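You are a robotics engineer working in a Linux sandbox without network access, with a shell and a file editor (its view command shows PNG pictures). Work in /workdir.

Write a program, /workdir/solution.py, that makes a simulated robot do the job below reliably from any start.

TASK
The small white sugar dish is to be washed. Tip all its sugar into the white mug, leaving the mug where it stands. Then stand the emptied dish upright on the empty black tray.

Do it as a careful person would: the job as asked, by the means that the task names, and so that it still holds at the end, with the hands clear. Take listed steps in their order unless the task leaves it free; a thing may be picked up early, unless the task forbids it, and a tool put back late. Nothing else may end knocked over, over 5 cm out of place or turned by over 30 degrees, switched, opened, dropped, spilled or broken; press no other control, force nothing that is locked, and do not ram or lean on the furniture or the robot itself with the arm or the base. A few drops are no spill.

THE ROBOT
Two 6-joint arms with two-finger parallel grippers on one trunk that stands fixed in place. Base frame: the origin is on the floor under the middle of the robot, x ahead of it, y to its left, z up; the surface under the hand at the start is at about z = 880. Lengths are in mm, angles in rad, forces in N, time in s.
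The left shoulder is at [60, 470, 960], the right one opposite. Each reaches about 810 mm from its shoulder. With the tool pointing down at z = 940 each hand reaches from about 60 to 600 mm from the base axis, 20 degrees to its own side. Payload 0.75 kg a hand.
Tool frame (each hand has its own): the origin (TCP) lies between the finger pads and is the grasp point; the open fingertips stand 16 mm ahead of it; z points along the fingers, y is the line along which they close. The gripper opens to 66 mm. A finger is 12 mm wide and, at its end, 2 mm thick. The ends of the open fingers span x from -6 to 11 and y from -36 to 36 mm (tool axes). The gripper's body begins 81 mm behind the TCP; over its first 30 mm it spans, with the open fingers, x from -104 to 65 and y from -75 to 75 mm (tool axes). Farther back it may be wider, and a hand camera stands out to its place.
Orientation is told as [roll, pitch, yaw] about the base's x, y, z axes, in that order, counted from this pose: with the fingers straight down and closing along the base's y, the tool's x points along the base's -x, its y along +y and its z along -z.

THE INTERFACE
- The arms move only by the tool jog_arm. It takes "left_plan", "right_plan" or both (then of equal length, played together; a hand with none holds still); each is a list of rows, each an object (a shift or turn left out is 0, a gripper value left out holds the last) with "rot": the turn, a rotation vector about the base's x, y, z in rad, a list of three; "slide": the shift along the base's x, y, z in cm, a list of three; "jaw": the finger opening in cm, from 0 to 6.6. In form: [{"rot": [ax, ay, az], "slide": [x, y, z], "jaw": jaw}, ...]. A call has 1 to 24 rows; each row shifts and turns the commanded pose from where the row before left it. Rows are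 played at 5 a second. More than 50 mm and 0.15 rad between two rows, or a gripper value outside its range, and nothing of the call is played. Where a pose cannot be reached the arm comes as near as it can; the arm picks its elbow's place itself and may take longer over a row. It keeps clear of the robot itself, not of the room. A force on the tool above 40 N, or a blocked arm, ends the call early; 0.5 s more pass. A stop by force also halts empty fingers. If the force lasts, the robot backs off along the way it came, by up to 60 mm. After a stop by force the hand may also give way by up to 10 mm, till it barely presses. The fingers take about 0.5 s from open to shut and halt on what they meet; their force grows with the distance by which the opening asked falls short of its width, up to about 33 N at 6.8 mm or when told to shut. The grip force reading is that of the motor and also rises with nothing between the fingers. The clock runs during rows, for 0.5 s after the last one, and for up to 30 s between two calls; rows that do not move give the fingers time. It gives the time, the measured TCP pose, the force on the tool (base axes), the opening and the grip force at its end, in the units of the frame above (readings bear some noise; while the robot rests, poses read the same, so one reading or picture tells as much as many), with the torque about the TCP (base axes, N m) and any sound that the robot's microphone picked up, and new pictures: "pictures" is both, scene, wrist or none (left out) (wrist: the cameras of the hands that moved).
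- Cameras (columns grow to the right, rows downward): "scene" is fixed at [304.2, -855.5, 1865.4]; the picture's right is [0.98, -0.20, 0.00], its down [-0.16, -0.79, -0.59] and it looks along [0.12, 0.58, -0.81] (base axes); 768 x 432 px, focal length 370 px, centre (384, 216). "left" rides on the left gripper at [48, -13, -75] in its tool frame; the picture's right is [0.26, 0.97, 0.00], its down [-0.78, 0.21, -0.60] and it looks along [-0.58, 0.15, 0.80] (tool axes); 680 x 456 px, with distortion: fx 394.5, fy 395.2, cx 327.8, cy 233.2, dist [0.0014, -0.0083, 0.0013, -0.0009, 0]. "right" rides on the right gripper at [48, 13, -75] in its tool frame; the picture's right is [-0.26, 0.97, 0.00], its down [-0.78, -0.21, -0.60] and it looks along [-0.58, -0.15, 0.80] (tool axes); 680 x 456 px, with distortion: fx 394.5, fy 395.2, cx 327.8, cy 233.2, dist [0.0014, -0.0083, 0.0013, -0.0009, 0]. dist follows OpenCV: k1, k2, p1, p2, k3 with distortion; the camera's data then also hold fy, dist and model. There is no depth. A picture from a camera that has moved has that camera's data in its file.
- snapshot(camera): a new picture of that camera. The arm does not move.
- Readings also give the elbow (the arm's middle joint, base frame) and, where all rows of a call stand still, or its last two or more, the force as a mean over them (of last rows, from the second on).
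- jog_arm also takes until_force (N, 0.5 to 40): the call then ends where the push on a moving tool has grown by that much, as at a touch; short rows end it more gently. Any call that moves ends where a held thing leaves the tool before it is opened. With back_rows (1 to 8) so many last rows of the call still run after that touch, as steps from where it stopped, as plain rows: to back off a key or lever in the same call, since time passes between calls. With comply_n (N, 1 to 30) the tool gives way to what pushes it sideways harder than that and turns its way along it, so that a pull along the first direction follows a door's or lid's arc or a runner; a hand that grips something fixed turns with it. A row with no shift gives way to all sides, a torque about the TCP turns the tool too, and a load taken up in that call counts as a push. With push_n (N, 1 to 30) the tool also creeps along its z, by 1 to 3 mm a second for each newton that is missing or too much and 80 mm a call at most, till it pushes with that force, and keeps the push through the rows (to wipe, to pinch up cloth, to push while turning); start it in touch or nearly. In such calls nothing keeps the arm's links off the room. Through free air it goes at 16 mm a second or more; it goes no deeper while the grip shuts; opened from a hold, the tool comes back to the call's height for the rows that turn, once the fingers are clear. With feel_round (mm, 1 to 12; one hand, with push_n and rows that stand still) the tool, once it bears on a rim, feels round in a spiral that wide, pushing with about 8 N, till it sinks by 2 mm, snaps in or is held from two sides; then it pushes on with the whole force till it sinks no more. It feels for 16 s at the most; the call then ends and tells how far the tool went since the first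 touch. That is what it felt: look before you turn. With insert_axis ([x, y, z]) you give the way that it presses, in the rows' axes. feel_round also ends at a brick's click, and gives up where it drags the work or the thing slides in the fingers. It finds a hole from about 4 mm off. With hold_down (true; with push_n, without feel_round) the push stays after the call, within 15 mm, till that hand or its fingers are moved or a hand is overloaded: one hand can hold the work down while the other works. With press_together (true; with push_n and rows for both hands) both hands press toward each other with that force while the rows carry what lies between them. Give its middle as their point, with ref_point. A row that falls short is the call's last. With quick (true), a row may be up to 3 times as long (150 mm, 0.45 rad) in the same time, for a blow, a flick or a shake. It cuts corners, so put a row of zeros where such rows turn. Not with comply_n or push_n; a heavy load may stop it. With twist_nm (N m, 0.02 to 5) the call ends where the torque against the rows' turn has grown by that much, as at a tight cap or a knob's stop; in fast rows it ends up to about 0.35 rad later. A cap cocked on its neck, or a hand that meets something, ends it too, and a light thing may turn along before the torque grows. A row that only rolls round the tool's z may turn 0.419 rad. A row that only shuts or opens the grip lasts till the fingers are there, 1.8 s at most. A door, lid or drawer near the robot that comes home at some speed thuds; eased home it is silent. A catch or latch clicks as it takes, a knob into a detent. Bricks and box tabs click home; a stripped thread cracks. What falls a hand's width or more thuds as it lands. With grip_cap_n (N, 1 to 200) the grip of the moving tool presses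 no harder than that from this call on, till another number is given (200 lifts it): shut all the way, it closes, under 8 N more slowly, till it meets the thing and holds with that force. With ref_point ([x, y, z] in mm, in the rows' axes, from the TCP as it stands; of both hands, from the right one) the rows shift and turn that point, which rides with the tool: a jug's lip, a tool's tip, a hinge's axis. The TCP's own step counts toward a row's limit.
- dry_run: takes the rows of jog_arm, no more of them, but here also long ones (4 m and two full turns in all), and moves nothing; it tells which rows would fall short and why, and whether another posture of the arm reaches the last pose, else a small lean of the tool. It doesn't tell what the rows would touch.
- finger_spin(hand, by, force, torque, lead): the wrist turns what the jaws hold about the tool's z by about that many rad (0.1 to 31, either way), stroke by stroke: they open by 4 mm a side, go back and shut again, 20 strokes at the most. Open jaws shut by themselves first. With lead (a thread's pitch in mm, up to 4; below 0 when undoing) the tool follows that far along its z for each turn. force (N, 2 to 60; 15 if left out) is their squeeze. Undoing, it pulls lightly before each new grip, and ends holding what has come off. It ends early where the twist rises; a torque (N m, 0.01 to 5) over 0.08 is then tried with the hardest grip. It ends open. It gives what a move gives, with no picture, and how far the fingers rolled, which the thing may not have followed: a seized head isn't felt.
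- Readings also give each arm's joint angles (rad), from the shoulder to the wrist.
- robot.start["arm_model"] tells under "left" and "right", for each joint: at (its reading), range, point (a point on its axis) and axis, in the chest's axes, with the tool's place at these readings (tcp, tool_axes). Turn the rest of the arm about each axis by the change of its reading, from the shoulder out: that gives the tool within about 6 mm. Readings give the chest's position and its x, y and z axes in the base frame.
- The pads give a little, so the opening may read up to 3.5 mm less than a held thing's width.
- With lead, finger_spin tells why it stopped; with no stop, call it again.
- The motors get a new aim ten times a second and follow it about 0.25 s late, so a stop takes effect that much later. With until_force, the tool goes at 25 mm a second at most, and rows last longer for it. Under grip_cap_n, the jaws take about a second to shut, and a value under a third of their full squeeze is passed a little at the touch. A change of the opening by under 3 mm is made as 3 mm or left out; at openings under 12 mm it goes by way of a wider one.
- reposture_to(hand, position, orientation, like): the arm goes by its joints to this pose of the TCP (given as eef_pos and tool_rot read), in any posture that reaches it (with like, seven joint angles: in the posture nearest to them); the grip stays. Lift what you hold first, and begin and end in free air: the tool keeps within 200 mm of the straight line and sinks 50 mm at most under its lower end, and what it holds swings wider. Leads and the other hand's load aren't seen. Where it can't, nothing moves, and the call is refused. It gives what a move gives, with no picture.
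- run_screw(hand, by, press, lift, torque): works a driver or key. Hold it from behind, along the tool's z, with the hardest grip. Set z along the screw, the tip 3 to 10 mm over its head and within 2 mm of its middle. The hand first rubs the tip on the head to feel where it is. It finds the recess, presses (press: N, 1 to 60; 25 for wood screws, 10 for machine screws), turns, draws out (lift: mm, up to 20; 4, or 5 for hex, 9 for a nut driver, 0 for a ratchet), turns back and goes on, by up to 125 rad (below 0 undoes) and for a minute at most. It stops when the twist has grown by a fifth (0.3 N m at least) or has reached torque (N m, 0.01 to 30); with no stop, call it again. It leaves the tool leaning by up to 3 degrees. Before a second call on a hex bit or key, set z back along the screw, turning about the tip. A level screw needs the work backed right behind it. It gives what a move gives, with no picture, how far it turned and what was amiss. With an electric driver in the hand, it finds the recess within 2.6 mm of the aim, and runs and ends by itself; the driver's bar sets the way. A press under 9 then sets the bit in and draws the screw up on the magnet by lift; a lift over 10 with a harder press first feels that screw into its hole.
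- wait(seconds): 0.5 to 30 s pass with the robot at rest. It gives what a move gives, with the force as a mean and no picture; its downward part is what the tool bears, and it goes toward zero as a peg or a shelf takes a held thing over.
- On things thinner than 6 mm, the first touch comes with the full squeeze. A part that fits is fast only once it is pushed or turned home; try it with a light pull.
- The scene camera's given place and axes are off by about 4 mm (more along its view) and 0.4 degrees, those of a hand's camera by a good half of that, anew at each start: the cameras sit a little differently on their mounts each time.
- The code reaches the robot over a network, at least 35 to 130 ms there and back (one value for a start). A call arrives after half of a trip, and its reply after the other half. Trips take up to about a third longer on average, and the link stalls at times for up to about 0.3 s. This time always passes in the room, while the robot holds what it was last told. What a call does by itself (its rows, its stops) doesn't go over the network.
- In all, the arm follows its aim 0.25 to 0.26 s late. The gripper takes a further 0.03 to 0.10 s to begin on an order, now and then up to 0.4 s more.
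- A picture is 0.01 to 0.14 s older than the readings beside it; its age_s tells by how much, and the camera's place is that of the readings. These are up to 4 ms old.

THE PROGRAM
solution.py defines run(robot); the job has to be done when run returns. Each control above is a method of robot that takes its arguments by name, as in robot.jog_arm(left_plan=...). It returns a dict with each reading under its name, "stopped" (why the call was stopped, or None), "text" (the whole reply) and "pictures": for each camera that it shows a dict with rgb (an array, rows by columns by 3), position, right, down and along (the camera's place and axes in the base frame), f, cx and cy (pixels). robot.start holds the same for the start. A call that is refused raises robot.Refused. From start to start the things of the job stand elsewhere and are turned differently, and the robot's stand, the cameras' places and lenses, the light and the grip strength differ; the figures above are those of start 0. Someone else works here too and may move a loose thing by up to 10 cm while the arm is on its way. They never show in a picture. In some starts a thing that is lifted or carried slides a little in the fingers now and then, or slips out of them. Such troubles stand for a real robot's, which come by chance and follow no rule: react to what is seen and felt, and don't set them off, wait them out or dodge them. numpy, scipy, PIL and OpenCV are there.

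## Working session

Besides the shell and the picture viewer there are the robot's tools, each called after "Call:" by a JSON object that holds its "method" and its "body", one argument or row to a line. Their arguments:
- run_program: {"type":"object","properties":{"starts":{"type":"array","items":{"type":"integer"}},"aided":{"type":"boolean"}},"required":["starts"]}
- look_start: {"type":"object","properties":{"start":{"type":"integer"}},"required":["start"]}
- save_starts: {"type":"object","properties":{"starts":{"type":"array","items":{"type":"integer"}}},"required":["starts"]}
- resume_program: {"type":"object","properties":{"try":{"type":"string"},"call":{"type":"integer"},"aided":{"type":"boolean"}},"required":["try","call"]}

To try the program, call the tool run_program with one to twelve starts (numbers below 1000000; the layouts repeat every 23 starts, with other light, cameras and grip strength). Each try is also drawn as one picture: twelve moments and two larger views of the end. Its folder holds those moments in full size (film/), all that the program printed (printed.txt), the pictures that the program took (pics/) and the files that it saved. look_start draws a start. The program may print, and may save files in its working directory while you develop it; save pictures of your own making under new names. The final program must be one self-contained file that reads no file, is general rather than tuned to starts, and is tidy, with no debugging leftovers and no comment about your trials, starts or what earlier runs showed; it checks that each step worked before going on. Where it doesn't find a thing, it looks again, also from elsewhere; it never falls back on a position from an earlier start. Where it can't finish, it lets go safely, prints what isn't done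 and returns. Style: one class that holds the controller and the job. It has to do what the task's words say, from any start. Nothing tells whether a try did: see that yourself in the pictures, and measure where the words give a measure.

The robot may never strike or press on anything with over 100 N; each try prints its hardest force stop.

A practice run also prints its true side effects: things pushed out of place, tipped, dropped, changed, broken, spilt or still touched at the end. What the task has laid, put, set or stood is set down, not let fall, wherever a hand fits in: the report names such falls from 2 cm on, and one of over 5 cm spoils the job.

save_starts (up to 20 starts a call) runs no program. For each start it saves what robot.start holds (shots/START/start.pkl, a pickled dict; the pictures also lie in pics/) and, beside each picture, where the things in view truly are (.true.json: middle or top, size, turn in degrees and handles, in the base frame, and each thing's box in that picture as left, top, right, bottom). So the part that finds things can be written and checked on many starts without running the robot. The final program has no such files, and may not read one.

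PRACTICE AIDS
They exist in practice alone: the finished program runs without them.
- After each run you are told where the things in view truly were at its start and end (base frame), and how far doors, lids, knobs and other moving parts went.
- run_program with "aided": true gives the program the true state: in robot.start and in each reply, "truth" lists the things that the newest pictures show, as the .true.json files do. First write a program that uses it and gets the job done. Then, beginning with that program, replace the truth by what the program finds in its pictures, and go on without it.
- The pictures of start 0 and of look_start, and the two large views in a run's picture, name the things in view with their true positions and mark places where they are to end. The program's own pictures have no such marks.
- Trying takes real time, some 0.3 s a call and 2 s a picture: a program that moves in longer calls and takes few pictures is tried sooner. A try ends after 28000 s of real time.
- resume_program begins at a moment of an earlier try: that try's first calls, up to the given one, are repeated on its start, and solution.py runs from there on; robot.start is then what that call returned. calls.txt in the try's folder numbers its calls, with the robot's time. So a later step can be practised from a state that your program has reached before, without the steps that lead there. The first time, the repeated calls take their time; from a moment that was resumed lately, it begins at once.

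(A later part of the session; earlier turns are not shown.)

Call:
{"method": "run_program", "body": {
  "starts": [0,2,3,4,10,9],
  "aided": true
}}

```text
start 0: the program ran to its end; ended at 162 s after 127 calls; force stops 0; side effects: none; picture: runs/010_start0/film.png
truly, at the start (base frame, mm): sugar dish middle [484.0, 147.0, 903.0], turned 118.0 degrees; mug middle [506.0, -192.0, 924.0], turned 153.0 degrees; black tray top [495.0, -514.0, 884.0], turned -13.0 degrees; kettle switch middle [634.0, 412.0, 918.0], turned to 0.0 degrees (shut 0.0, open 14.0); kettle lid middle [731.0, 464.0, 1095.0], turned to -0.0 degrees (shut 0.0, open 82.0); serving tray middle [495.0, -514.0, 889.0], turned -13.0 degrees
truly, at the end (base frame, mm): sugar dish middle [501.0, -518.0, 906.0], turned 47.0 degrees; mug middle [506.0, -192.0, 924.0], turned 153.0 degrees; black tray top [495.0, -514.0, 884.0], turned -13.0 degrees; serving tray middle [495.0, -514.0, 889.0], turned -13.0 degrees
truly, parts that move: kettle switch turns from 0 (shut) to 14 (open) degrees: 0 at the start, 0 to 0 on the way, 0 at the end; kettle lid turns from 0 (shut) to 82 (open) degrees: -0 at the start, -0 to -0 on the way, -0 at the end; top drawer slides from 0 (shut) to 370 (open) mm: 0 at the start, 0 to 0 on the way, 0 at the end; spray bottle trigger turns from 0 (shut) to 20 (open) degrees: -0 at the start, -0 to -0 on the way, -0 at the end
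t OK  ([100  96 100] s0.91 u0.4) [ 1.   2.  -2.1  1.8 -1.8 -0.1] err [ 2.9 -5.2 -2.8] tilt 120.9/122 w 4.1 grain 0.029
[111 140.8]     right n25 at [ 500.  -174.1 1038. ] miss [-2.6  2.5  2.5] 1.9 lead [ 2.4 -0.3  7.4] room 0.13 F [-5.5, -7.3, -2.4] w 4.1
[111 140.8] put_on_tray
[112 140.8]   tray ['scene'] 0.99 [ 500.9 -520.8] [495.0, -514.0, 884.0]
[112 140.8] hover_dish right
[113 144.3]     right n13 at [ 508.7 -484.2 1025. ] miss [ 1.3 -2.3 -2.8] 1.6 lead [ 1.   1.9 10. ] room 0.35 F [16.0, 0.6, 2.3] w 4.1
[114 146.4]     right n5 at [ 503.2 -480.5  950.5] miss [-4.1  1.4  1.7] 0.7 lead [5.1 0.4 8.3] room 0.30 F [-3.5, -0.8, 2.2] w 4.1
[115 146.4]   right seat OK  ([ 82  83 100] s0.91 u2.9) [ 1.5  2.  -2.1  1.7 -2.5 -0. ] err [ 1.9 -2.3  2.5] tilt 1.3/2 w 4.1 grain 0.000
[116 146.4]   tray ['scene'] 0.96 [ 498.8 -530.5] [495.0, -514.0, 884.0]
[116 146.4] set_down right
[117 148.6]     right n4 at [ 507.1 -482.7  928.3] miss [-0.4 -0.7 -0.6] 0.2 lead [5.5 1.1 8.9] room 0.25 F [-5.3, 1.6, 1.4] w 4.1
[118 148.6]   right seat OK  ([ 90  85 100] s0.91 u0.7) [ 1.5  2.  -2.2  1.6 -2.6 -0. ] err [ 1.3 -2.4  2.7] tilt 0.0/2 w 4.1 grain 0.000
[119 150.9]     right n5 at [ 509.2 -482.3  920.5] miss [ 1.6 -0.3  4.6] 0.4 lead [5.5 1.1 8.9] room 0.22 F [0.3, 0.0, 8.0] w 4.1
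[120 153.2]     right n0 at [ 509.  -482.4  920.4] miss [0. 0. 0.] 0.0 lead [5.5 1.1 8.9] room 0.00 F [-4.3, -1.8, -2.1] w 27.9
[121 155.2]     right n7 at [ 477.8 -472.9  977.9] miss [2.4 1.1 3.1] 0.6 lead [3.1 0.  5.8] room 0.25 F [13.7, 0.9, -2.3] w 27.9
[122 156.5]     right n3 at [ 477.5 -471.9 1014. ] miss [-0.3  1.  -1.4] 0.6 lead [ 3.4 -1.   7.2] room 0.44 F [1.8, -0.5, -8.0] w 27.9
[123 158.7]     right n6 at [ 453.1 -517.8 1075.6] miss [ 0.6 -2.4  1.8] 0.6 lead [2.8 1.3 5.4] room 0.61 F [-13.3, 1.6, -8.4] w 66.0
[124 158.7]   right dish OK  ring0.51 ([100  49] s1.00 u0.6) [ 504.2 -521.8  929.3] err [ 3.2 -3.8  0.8] tilt 0.0/0
[124 158.7]   grain 0.055
[124 158.7] stand_by right
[125 161.5]     right n7 at [ 329.4 -501.7 1186.7] miss [ 2.8 -0.1  5. ] 0.7 lead [-0.   1.4  0.4] room 0.51 F [9.5, 0.0, 7.4] w 66.0
[125 161.5] locate dish
[126 161.5]   scene dish OK  ring0.77 ([100  57] s1.00 u1.4) [ 504.  -521.5  929.5] err [ 3.  -3.5  1. ] tilt 0.0/0
[127 161.5]   tray ['scene'] 1.00 [ 500.9 -520.8] [495.0, -514.0, 884.0]
Done: the sugar is in the mug and the dish stands on the black tray.
[127 161.5] dq [  0.7  -0.7   3.5 -15.9 -17.6  42.3 -49.7  -4.8  -4.  136.3 -17.3  14. ] table 880.7

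start 2: the program ran to its end; ended at 121 s after 112 calls; force stops 2, the hardest at 40 N; side effects: none; picture: runs/010_start2/film.png
truly, at the start (base frame, mm): sugar dish middle [400.0, -34.0, 903.0], turned 82.0 degrees; mug middle [571.0, -58.0, 924.0], turned 174.0 degrees; black tray top [513.0, -309.0, 884.0], turned -11.0 degrees; serving tray middle [513.0, -309.0, 889.0], turned -11.0 degrees; kettle switch middle [633.0, 463.0, 918.0], turned to 0.0 degrees (shut 0.0, open 14.0); kettle lid middle [731.0, 515.0, 1095.0], turned to -0.0 degrees (shut 0.0, open 82.0)
truly, at the end (base frame, mm): sugar dish middle [504.0, -299.0, 906.0], turned 48.0 degrees; mug middle [571.0, -58.0, 924.0], turned 174.0 degrees; black tray top [513.0, -309.0, 884.0], turned -11.0 degrees; serving tray middle [513.0, -309.0, 889.0], turned -11.0 degrees
truly, parts that move: kettle switch turns from 0 (shut) to 14 (open) degrees: 0 at the start, 0 to 0 on the way, 0 at the end; kettle lid turns from 0 (shut) to 82 (open) degrees: -0 at the start, -0 to -0 on the way, -0 at the end; spray bottle trigger turns from 0 (shut) to 20 (open) degrees: -0 at the start, -0 to -0 on the way, -0 at the end
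.2] w 4.2
[ 94 103.3]     right n5 at [ 493.8 -262.6  961.8] miss [-3.  -1.8  8.6] 0.6 lead [  2.8   1.1 -11.2] room 0.34 F [2.9, 0.8, 6.0] w 4.0
[ 95 103.3]   right seat OK  ([96 88 91] s0.83 u2.5) [ 3.   0.9  1.2  0.3 -1.6  0.6] err [ 5.6 -1.4  2.5] tilt 1.0/1 w 4.0 grain 0.000
[ 96 103.3]   tray ['scene'] 0.62 [ 397.3 -275.6] [513.0, -309.0, 884.0]
[ 98 103.3]   tray ['scene', 'right', 'left'] 0.99 [ 519.5 -301.5] [513.0, -309.0, 884.0]
[ 98 103.3] set_down right
[ 99 106.0]     right n5 at [ 497.1 -260.2  931.4] miss [-0.1  0.5 -2.1] 0.1 lead [ 3.   0.6 -9.1] room 0.29 F [2.7, 1.8, 6.4] w 4.0
[100 106.9]     right n1 at [ 497.8 -262.4  930.8] miss [ 0.6 -1.8 -2.7] 0.1 lead [ 2.4  2.4 -6.4] room 0.29 F [9.4, 6.7, -6.0] w 4.0
[101 107.9]     right n1 at [ 496.3 -261.4  930.8] miss [-0.9 -0.8 -2.7] 0.6 lead [ 3.3  3.2 -3.8] room 0.29 F [-2.8, -2.8, -11.2] w 4.0
[102 108.8]     right n1 at [ 497.9 -259.1  934.2] miss [0.7 1.6 0.7] 0.3 lead [ 2.6  1.6 -4.5] room 0.29 F [6.9, 3.0, -6.1] w 4.0
[103 108.8]   right seat OK  ([ 91  77 100] s0.83 u0.7) [ 3.1  0.9  1.2  0.2 -1.6  0.7] err [ 5.3 -0.9  1.9] tilt 0.3/0 w 4.0 grain 0.000
[104 111.2]     right n5 at [ 498.8 -261.3  925.3] miss [ 1.5 -0.7  4.9] 0.6 lead [ 2.6  1.6 -4.5] room 0.26 F [1.5, 3.1, 5.4] w 4.0
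[105 113.3]     right n0 at [ 498.3 -261.8  924.8] miss [0. 0. 0.] 0.0 lead [ 2.6  1.6 -4.5] room 0.00 F [-1.1, -1.8, 0.6] w 28.0
[106 115.2]     right n7 at [ 465.1 -265.5  982.2] miss [1.6 1.6 3.6] 0.7 lead [ 0.9 -0.  -8. ] room 0.28 F [14.3, 7.9, -2.9] w 28.0
[107 116.2]     right n2 at [ 462.5 -266.1 1013.7] miss [-2.6 -0.6 -3.1] 0.5 lead [ 3.5  0.6 -5. ] room 0.46 F [1.1, 0.1, -10.4] w 28.0
[108 118.4]     right n6 at [ 468.9 -317.1 1079.6] miss [4.3 0.4 5.1] 1.3 lead [ -0.8   0.1 -10. ] room 0.56 F [-18.4, -6.6, -11.2] w 66.0
[109 118.4]   right dish OK  ring0.67 ([100  42] s1.00 u0.3) [ 510.2 -299.6  930.9] err [ 6.2 -0.6  2.4] tilt 0.0/0
[109 118.4]   grain 0.050
[109 118.4] stand_by right
[110 121.2]     right n8 at [ 315.5 -373.7 1192.3] miss [0.2 0.2 6.1] 1.0 lead [ -1.1  -0.1 -16.1] room 0.57 F [10.8, 5.9, 10.0] w 66.0
[110 121.2] locate dish
[111 121.2]   scene dish OK  ring0.60 ([100  99] s1.00 u1.2) [ 510.4 -298.5  930.4] err [6.4 0.5 1.9] tilt 0.0/0
[112 121.2]   tray ['scene'] 0.81 [ 509.8 -299.5] [513.0, -309.0, 884.0]
Done: the sugar is in the mug and the dish stands on the black tray.
[112 121.2] dq [-11.3   0.2  -8.4  29.1 -15.8 -31.8   4.1  -0.5  -2.5 -21.9  -5.5   1.9] table 881.5

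start 3: the program ran to its end; ended at 100 s after 85 calls; force stops 0; side effects: none; picture: runs/010_start3/film.png
truly, at the start (base frame, mm): sugar dish middle [320.0, 34.0, 903.0], turned -79.0 degrees; mug middle [491.0, -140.0, 924.0], turned -152.0 degrees; black tray top [454.0, -433.0, 884.0], turned -120.0 degrees; kettle switch middle [584.0, 462.0, 918.0], turned to 0.0 degrees (shut 0.0, open 14.0); kettle lid middle [681.0, 514.0, 1095.0], turned to -0.0 degrees (shut 0.0, open 82.0); kettle middle [680.0, 486.0, 994.0], turned -90.0 degrees; serving tray middle [454.0, -433.0, 889.0], turned -120.0 degrees
truly, at the end (base frame, mm): sugar dish middle [458.0, -434.0, 906.0], turned -136.0 degrees; mug middle [491.0, -140.0, 924.0], turned -152.0 degrees; black tray top [454.0, -433.0, 884.0], turned -120.0 degrees; serving tray middle [454.0, -433.0, 889.0], turned -120.0 degrees
truly, parts that move: kettle switch turns from 0 (shut) to 14 (open) degrees: 0 at the start, 0 to 0 on the way, 0 at the end; kettle lid turns from 0 (shut) to 82 (open) degrees: -0 at the start, -0 to -0 on the way, -0 at the end; spray bottle trigger turns from 0 (shut) to 20 (open) degrees: -0 at the start, -0 to -0 on the way, -0 at the end
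25.1 1035.2] miss [-2.8  1.8  0.6] 1.9 lead [3.  0.1 8.4] room 0.13 F [-12.7, -16.6, -7.6] w 4.6
[ 68  80.1] put_on_tray
[ 69  80.1]   tray ['scene'] 1.00 [ 449.5 -436. ] [454.0, -433.0, 884.0]
[ 69  80.1] hover_dish right
[ 70  83.6]     right n13 at [ 448.3 -397.3 1030. ] miss [ 1.1 -1.7  2.8] 1.6 lead [1.8 1.9 5.3] room 0.38 F [15.0, 4.3, 3.4] w 4.0
[ 71  85.5]     right n5 at [ 445.4 -394.6  950.5] miss [-1.9  1.   2.3] 0.5 lead [3.7 0.9 3.1] room 0.29 F [2.4, -0.1, 6.3] w 4.0
[ 72  85.5]   right seat OK  ([38 15  8] s0.98 u6.3) ([ 63  68 100] s0.98 u2.7) [  0.6   0.7  -0.2   0.8 -10.6  -0.2] err [-6.4 -1.  -1.1] tilt 6.8/7 w 4.0 grain 0.024
[ 73  85.5]   tray ['scene'] 0.95 [ 445.8 -422.3] [454.0, -433.0, 884.0]
[ 73  85.5] set_down right
[ 74  87.8]     right n5 at [ 443.6 -398.1  926. ] miss [-2.1 -2.6 -2.4] 0.8 lead [5.9 3.5 5.5] room 0.31 F [-13.1, -3.0, -3.8] w 4.0
[ 75  88.8]     right n1 at [ 445.2 -394.7  927.8] miss [-0.5  0.8 -0.5] 0.3 lead [6.4 2.7 6.1] room 0.38 F [-11.8, -3.8, -3.0] w 4.0
[ 76  88.8]   right seat OK  ([ 75  75 100] s0.98 u0.8) [  0.4   0.5   0.3   0.6 -10.4  -0.1] err [-5.7 -1.3 -2.4] tilt 0.5/0 w 4.0 grain 0.018
[ 77  91.0]     right n5 at [ 446.7 -393.6  918.3] miss [1.3 1.7 2.6] 0.5 lead [6.4 2.7 6.1] room 0.33 F [2.2, 0.0, 6.5] w 4.0
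[ 78  92.5]     right n0 at [ 446.9 -394.1  918.2] miss [0. 0. 0.] 0.0 lead [6.4 2.7 6.1] room 0.00 F [4.2, -0.2, 5.6] w 28.1
[ 79  94.5]     right n7 at [ 422.6 -391.   979.7] miss [2.7 1.1 1.2] 0.7 lead [3.7 1.6 4.8] room 0.36 F [0.7, -1.4, -9.1] w 28.1
[ 80  95.4]     right n2 at [ 423.3 -391.2 1013.4] miss [ 0.7 -0.2 -0.1] 0.3 lead [3.  1.8 4.9] room 0.59 F [0.9, -1.4, -9.5] w 28.1
[ 81  97.3]     right n5 at [ 402.7 -439.  1073.4] miss [ 2.  -0.4  1.8] 0.6 lead [1.  2.2 3. ] room 0.69 F [-13.1, 0.1, -9.4] w 66.0
[ 82  97.3]   right dish OK  ring0.50 ([99 52] s1.00 u0.6) [ 451.8 -434.1  927.7] err [-6.2 -0.1 -0.8] tilt 0.0/0
[ 82  97.3]   grain 0.074
[ 82  97.3] stand_by right
[ 83  99.8]     right n6 at [ 318.8 -447.2 1178.5] miss [-1.1 -1.   5.4] 0.5 lead [ 2.1  3.2 -2.3] room 0.45 F [3.5, -0.7, -1.4] w 66.0
[ 83  99.8] locate dish
[ 84  99.8]   scene dish OK  ring0.83 ([99 89] s1.00 u1.5) [ 453.  -434.4  927.9] err [-5.  -0.4 -0.6] tilt 0.0/0
[ 85  99.8]   tray ['scene'] 1.00 [ 453.8 -438.5] [454.0, -433.0, 884.0]
Done: the sugar is in the mug and the dish stands on the black tray.
[ 85  99.8] dq [ 14.8   3.4   0.5 -34.8  21.2 -79.4  -4.3   0.9  -6.9  41.5 -20.7 -28.8] table 879.9

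start 4: the program ran to its end; ended at 102 s after 84 calls; force stops 0; side effects: none; picture: runs/010_start4/film.png
truly, at the start (base frame, mm): sugar dish middle [301.0, 10.0, 903.0], turned -70.0 degrees; mug middle [474.0, -172.0, 924.0], turned 150.0 degrees; black tray top [422.0, -531.0, 884.0], turned 171.0 degrees; kettle switch middle [584.0, 362.0, 918.0], turned to 0.0 degrees (shut 0.0, open 14.0); kettle lid middle [681.0, 414.0, 1095.0], turned to -0.0 degrees (shut 0.0, open 82.0); serving tray middle [422.0, -531.0, 889.0], turned 171.0 degrees; kettle middle [680.0, 386.0, 994.0], turned -90.0 degrees
truly, at the end (base frame, mm): sugar dish middle [425.0, -531.0, 906.0], turned -150.0 degrees; mug middle [474.0, -172.0, 924.0], turned 150.0 degrees; black tray top [422.0, -531.0, 884.0], turned 171.0 degrees; serving tray middle [422.0, -531.0, 889.0], turned 171.0 degrees
truly, parts that move: kettle switch turns from 0 (shut) to 14 (open) degrees: 0 at the start, 0 to 0 on the way, 0 at the end; kettle lid turns from 0 (shut) to 82 (open) degrees: -0 at the start, -0 to -0 on the way, -0 at the end; top drawer slides from 0 (shut) to 370 (open) mm: 0 at the start, 0 to 0 on the way, 0 at the end; spray bottle trigger turns from 0 (shut) to 20 (open) degrees: -0 at the start, -0 to -0 on the way, -0 at the end
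9
[ 66  81.6]     right n25 at [ 476.1 -108.4 1031.3] miss [-3.4  2.9 -2. ] 1.4 lead [ 1.7 -1.9 12.3] room 0.13 F [-17.9, -24.6, -11.6] w 3.3
[ 66  81.6] put_on_tray
[ 67  81.6]   tray ['scene'] 1.00 [ 416.7 -528.6] [422.0, -531.0, 884.0]
[ 67  81.6] hover_dish right
[ 68  85.6]     right n16 at [ 432.8 -492.8 1031.6] miss [ 3.1 -2.3  6.1] 1.6 lead [-1.4  0.6  6. ] room 0.35 F [15.6, 2.1, 4.1] w 3.3
[ 69  87.5]     right n5 at [ 426.5 -490.8  947.6] miss [-3.2 -0.3  1.2] 0.6 lead [1.8 0.8 4.8] room 0.25 F [0.6, -0.7, 8.0] w 3.3
[ 70  87.5]   right seat OK  ([ 96  88 100] s0.96 u2.1) [ 0.4  1.1 -1.3  4.6 -2.1 -1.9] err [-7.4  1.1 -1. ] tilt 0.6/1 w 3.3 grain 0.000
[ 71  87.5]   tray ['scene'] 0.75 [ 416.7 -528.6] [422.0, -531.0, 884.0]
[ 71  87.5] set_down right
[ 72  89.6]     right n4 at [ 428.8 -490.   926. ] miss [-1.   0.5 -0.6] 0.2 lead [2.8 0.4 5.4] room 0.18 F [-1.3, 1.2, 5.5] w 3.3
[ 73  89.6]   right seat OK  ([ 93  91 100] s0.96 u0.7) [ 0.4  1.1 -1.4  4.6 -2.2 -1.9] err [-7.3  0.8 -0.6] tilt 0.0/1 w 3.3 grain 0.000
[ 74  91.8]     right n5 at [ 430.8 -491.3  916.7] miss [ 0.9 -0.8  3.2] 0.5 lead [2.8 0.4 5.4] room 0.14 F [-2.0, 0.1, 9.1] w 3.3
[ 75  93.4]     right n0 at [ 430.1 -491.4  914.6] miss [0. 0. 0.] 0.0 lead [2.8 0.4 5.4] room 0.00 F [0.8, 0.5, 7.9] w 28.2
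[ 76  95.4]     right n7 at [ 398.  -479.2  971.3] miss [-0.4  0.5 -1. ] 0.3 lead [ 3.2 -0.1  6.4] room 0.16 F [1.8, -1.0, -11.9] w 28.2
[ 77  96.5]     right n3 at [ 399.  -479.2 1011.3] miss [ 1.   0.1 -0.4] 0.2 lead [ 2.1 -0.1  6.8] room 0.41 F [2.4, -1.0, -10.5] w 28.2
[ 78  98.9]     right n7 at [ 370.6 -522.5 1073.4] miss [ 2.5 -1.1  2.5] 0.8 lead [-0.3  1.   4.3] room 0.59 F [-12.3, 3.9, -9.4] w 66.0
[ 79  98.9]   right dish OK  ring0.54 ([100  28] s1.00 u0.6) [ 420.3 -530.1  927. ] err [-4.7  0.9 -1.5] tilt 0.0/0
[ 79  98.9]   grain 0.026
[ 79  98.9] stand_by right
[ 80 101.1]     right n5 at [ 313.3 -511.8 1169. ] miss [-0.1  0.7 -0.4] 0.3 lead [-0.2  0.3  4.7] room 0.39 F [2.1, -1.8, -8.7] w 66.0
[ 80 101.1] locate dish
[ 82 101.1]   left dish --  ([99 19] s1.00 u1.3) [ 420.3 -530.1  927. ] err [-4.7  0.9 -1.5] tilt 0.0/0
[ 83 101.1]   right dish OK  ring0.68 ([100  69] s1.00 u1.4) [ 419.4 -529.8  928.5] err [-5.6  1.2 -0. ] tilt 0.0/0
[ 84 101.1]   tray ['scene'] 0.77 [ 410.8 -532.5] [422.0, -531.0, 884.0]
Done: the sugar is in the mug and the dish stands on the black tray.
[ 84 101.1] dq [ 14.1   4.2   3.5 -18.4  30.6  71.2   4.8   4.5   1.2   1.   31.2  -9.1] table 879.6

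start 10: the program ran to its end; ended at 102 s after 85 calls; force stops 0; side effects: none; picture: runs/010_start10/film.png
truly, at the start (base frame, mm): sugar dish middle [381.0, 12.0, 903.0], turned 67.0 degrees; mug middle [393.0, -130.0, 924.0], turned -98.0 degrees; black tray top [506.0, -466.0, 884.0], turned 101.0 degrees; kettle switch middle [633.0, 413.0, 918.0], turned to 0.0 degrees (shut 0.0, open 14.0); serving tray middle [506.0, -466.0, 889.0], turned 101.0 degrees; kettle lid middle [731.0, 465.0, 1095.0], turned to -0.0 degrees (shut 0.0, open 82.0)
truly, at the end (base frame, mm): sugar dish middle [506.0, -465.0, 906.0], turned 37.0 degrees; mug middle [393.0, -130.0, 924.0], turned -98.0 degrees; black tray top [506.0, -466.0, 884.0], turned 101.0 degrees; serving tray middle [506.0, -466.0, 889.0], turned 101.0 degrees
truly, parts that move: kettle switch turns from 0 (shut) to 14 (open) degrees: 0 at the start, 0 to 0 on the way, 0 at the end; kettle lid turns from 0 (shut) to 82 (open) degrees: -0 at the start, -0 to -0 on the way, -0 at the end; top drawer slides from 0 (shut) to 370 (open) mm: 0 at the start, 0 to 0 on the way, 0 at the end
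 67  80.0] put_on_tray
[ 68  80.0]   tray ['scene'] 1.00 [ 494.8 -464.3] [506.0, -466.0, 884.0]
[ 68  80.0] hover_dish right
[ 69  84.2]     right n17 at [ 497.2 -426.1 1027.3] miss [ 1.3 -0.9  0.9] 1.6 lead [2.3 1.1 9.6] room 0.50 F [16.7, 2.9, 1.4] w 5.1
[ 70  86.2]     right n5 at [ 493.6 -423.5  951.2] miss [-2.2  1.6  3.8] 0.9 lead [ 4.6 -0.7  5.7] room 0.27 F [-1.4, 0.3, 5.1] w 5.1
[ 71  86.2]   right seat OK  ([93 83 98] s0.97 u2.7) [ 1.2  2.2 -2.   1.6 -4.1 -0.2] err [-9.5  0.4  2.4] tilt 1.6/1 w 5.1 grain 0.000
[ 72  86.2]   tray ['scene'] 0.94 [ 497.4 -479.1] [506.0, -466.0, 884.0]
[ 72  86.2] set_down right
[ 73  88.2]     right n4 at [ 496.1 -427.9  927.3] miss [-0.2 -2.7 -0.2] 0.3 lead [4.8 2.1 5.9] room 0.22 F [1.3, 0.2, 6.5] w 5.1
[ 74  89.1]     right n1 at [ 494.5 -423.8  926.1] miss [-1.8  1.3 -1.5] 0.3 lead [6.5 0.7 7.5] room 0.22 F [-12.7, -3.2, -1.7] w 5.1
[ 75  90.1]     right n1 at [ 497.2 -425.4  928.1] miss [ 1.  -0.3  0.5] 0.4 lead [5.5 1.1 7. ] room 0.22 F [-12.3, -2.5, -1.9] w 5.1
[ 76  90.1]   right seat OK  ([ 95  92 100] s0.97 u0.8) [ 1.3  2.2 -2.2  1.5 -4.2 -0.2] err [-9.4  0.5  2.4] tilt 0.4/2 w 5.1 grain 0.000
[ 77  92.3]     right n5 at [ 497.9 -424.9  920.1] miss [1.5 0.2 5.6] 0.8 lead [5.5 1.1 7. ] room 0.19 F [1.1, -0.6, 9.5] w 5.1
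[ 78  93.9]     right n0 at [ 496.9 -424.3  916.6] miss [0. 0. 0.] 0.0 lead [5.5 1.1 7. ] room 0.00 F [0.4, -0.8, 7.0] w 28.1
[ 79  95.8]     right n7 at [ 465.8 -420.5  971.5] miss [ 0.8  0.6 -2.8] 0.6 lead [4.7 0.5 9.8] room 0.20 F [3.3, -0.4, -9.3] w 28.1
[ 80  97.0]     right n3 at [ 467.7 -418.4 1014.5] miss [1.9 2.1 0.5] 0.5 lead [ 2.9 -1.6  9.4] room 0.41 F [2.8, 1.6, -8.6] w 28.1
[ 81  99.2]     right n6 at [ 448.2 -467.  1077.5] miss [ 2.1 -1.8  5.1] 1.1 lead [0.8 0.3 4.3] room 0.62 F [-11.7, 0.0, -6.7] w 65.9
[ 82  99.2]   right dish OK  ring0.68 ([100  25] s1.00 u0.9) [ 498.1 -464.1  929.5] err [-7.9  0.9  1. ] tilt 0.0/0
[ 82  99.2]   grain 0.045
[ 82  99.2] stand_by right
[ 83 101.8]     right n7 at [ 327.8 -467.9 1182.5] miss [ 0.2 -0.6  2.4] 0.4 lead [0.5 1.  1.9] room 0.55 F [3.5, -0.3, -6.2] w 65.9
[ 83 101.8] locate dish
[ 84 101.8]   scene dish OK  ring0.58 ([100  84] s1.00 u1.7) [ 497.6 -464.5  929.5] err [-8.4  0.5  1. ] tilt 0.0/0
[ 85 101.8]   tray ['scene'] 1.00 [ 495.7 -469.2] [506.0, -466.0, 884.0]
Done: the sugar is in the mug and the dish stands on the black tray.
[ 85 101.8] dq [ -8.3  -5.7   5.9  19.3  40.6  -8.5 -12.8   3.4   9.8   4.   37.1 -16.2] table 879.4

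start 9: the program ran to its end; ended at 151 s after 126 calls; force stops 0; side effects: none; picture: runs/010_start9/film.png
truly, at the start (base frame, mm): sugar dish middle [385.0, 175.0, 903.0], turned -140.0 degrees; mug middle [440.0, -172.0, 924.0], turned -166.0 degrees; black tray top [490.0, -496.0, 884.0], turned 26.0 degrees; kettle switch middle [634.0, 462.0, 918.0], turned to 0.0 degrees (shut 0.0, open 14.0); serving tray middle [490.0, -496.0, 889.0], turned 26.0 degrees
truly, at the end (base frame, mm): sugar dish middle [498.0, -488.0, 906.0], turned 155.0 degrees; mug middle [440.0, -172.0, 924.0], turned -166.0 degrees; black tray top [490.0, -496.0, 884.0], turned 26.0 degrees; serving tray middle [490.0, -496.0, 889.0], turned 26.0 degrees
truly, parts that move: kettle switch turns from 0 (shut) to 14 (open) degrees: 0 at the start, 0 to 0 on the way, 0 at the end; kettle lid turns from 0 (shut) to 82 (open) degrees: -0 at the start, -0 to -0 on the way, -0 at the end; top drawer slides from 0 (shut) to 370 (open) mm: 0 at the start, 0 to 0 on the way, 0 at the end
sh right
[109 132.1]     right n14 at [ 503.5 -447.3 1028.8] miss [ 0.1 -3.   2.4] 1.3 lead [2.5 2.5 6.6] room 0.32 F [16.3, 2.8, 2.5] w 4.5
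[110 134.0]     right n5 at [ 501.1 -442.1  948.3] miss [-2.3  2.2  0.9] 0.7 lead [4.8 0.2 5.7] room 0.31 F [1.8, -0.1, 5.9] w 4.5
[111 134.0]   right seat OK  ([85 64 98] s0.97 u2.7) [ 2.1  1.6 -1.8  0.  -2.7  0.4] err [ 3.8  3.3 -0.2] tilt 1.2/1 w 4.5 grain 0.000
[112 134.0]   tray ['scene'] 0.95 [ 493.2 -481.4] [490.0, -496.0, 884.0]
[112 134.0] set_down right
[113 135.8]     right n3 at [ 502.6 -446.8  928. ] miss [-0.8 -2.6  0.4] 0.4 lead [5.6 2.8 5.4] room 0.27 F [2.7, 1.0, 6.9] w 4.5
[114 136.7]     right n1 at [ 502.  -442.4  925.3] miss [-1.3  1.8 -2.4] 0.7 lead [7.  0.9 7.7] room 0.27 F [-9.9, -1.2, -0.7] w 4.5
[115 137.7]     right n1 at [ 504.  -446.2  926.2] miss [ 0.6 -2.  -1.4] 0.2 lead [6.4 2.9 9.1] room 0.27 F [6.9, 1.8, -6.5] w 4.5
[116 138.6]     right n1 at [ 504.2 -442.4  928.1] miss [0.8 1.8 0.5] 0.3 lead [5.5 1.1 8.6] room 0.27 F [14.1, 0.9, -1.7] w 4.5
[117 138.6]   right seat OK  ([95 68 98] s0.97 u0.5) [ 2.1  1.6 -1.8 -0.  -2.8  0.4] err [ 3.8  2.9 -0.2] tilt 0.3/1 w 4.5 grain 0.000
[118 140.8]     right n5 at [ 504.7 -444.9  919. ] miss [ 1.3 -0.7  4.4] 0.9 lead [5.5 1.1 8.6] room 0.23 F [1.7, 2.0, 8.7] w 4.5
[119 143.2]     right n0 at [ 504.6 -444.9  918.8] miss [0. 0. 0.] 0.0 lead [5.5 1.1 8.6] room 0.00 F [0.7, 0.6, 0.9] w 28.5
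[120 145.2]     right n7 at [ 470.1 -437.6  974.6] miss [-0.8 -0.3  1.2] 0.2 lead [6.3 1.4 7.5] room 0.24 F [2.8, -0.3, -8.3] w 28.5
[121 146.3]     right n3 at [ 472.2 -436.6 1015. ] miss [2.2 0.9 1. ] 0.2 lead [4.1 0.4 6.4] room 0.45 F [-0.1, -0.4, -8.9] w 28.5
[122 148.5]     right n6 at [ 452.1 -484.3 1072.4] miss [ 1.6 -1.2  0.9] 0.8 lead [2.5 1.6 5.4] room 0.62 F [-15.2, 2.0, -9.2] w 66.0
[123 148.5]   right dish OK  ring0.55 ([100  51] s1.00 u0.5) [ 503.2 -485.   927.6] err [ 5.2  3.  -0.9] tilt 0.0/0
[123 148.5]   grain 0.033
[123 148.5] stand_by right
[124 151.1]     right n7 at [ 328.7 -479.9 1184.9] miss [ 1.  -0.1  4.7] 0.6 lead [1.5 1.8 0.7] room 0.50 F [1.5, 1.3, -9.2] w 66.0
[124 151.1] locate dish
[125 151.1]   scene dish OK  ring0.64 ([98 42] s1.00 u0.6) [ 503.3 -484.9  927.4] err [ 5.3  3.1 -1.1] tilt 0.0/0
[126 151.1]   tray ['scene'] 0.99 [ 495.5 -485.8] [490.0, -496.0, 884.0]
Done: the sugar is in the mug and the dish stands on the black tray.
[126 151.1] dq [ 14.7   9.4  -3.1 -19.6 -19.1  19.4   1.6   7.6   0.5 -25.3  10.4  -6. ] table 878.9
```

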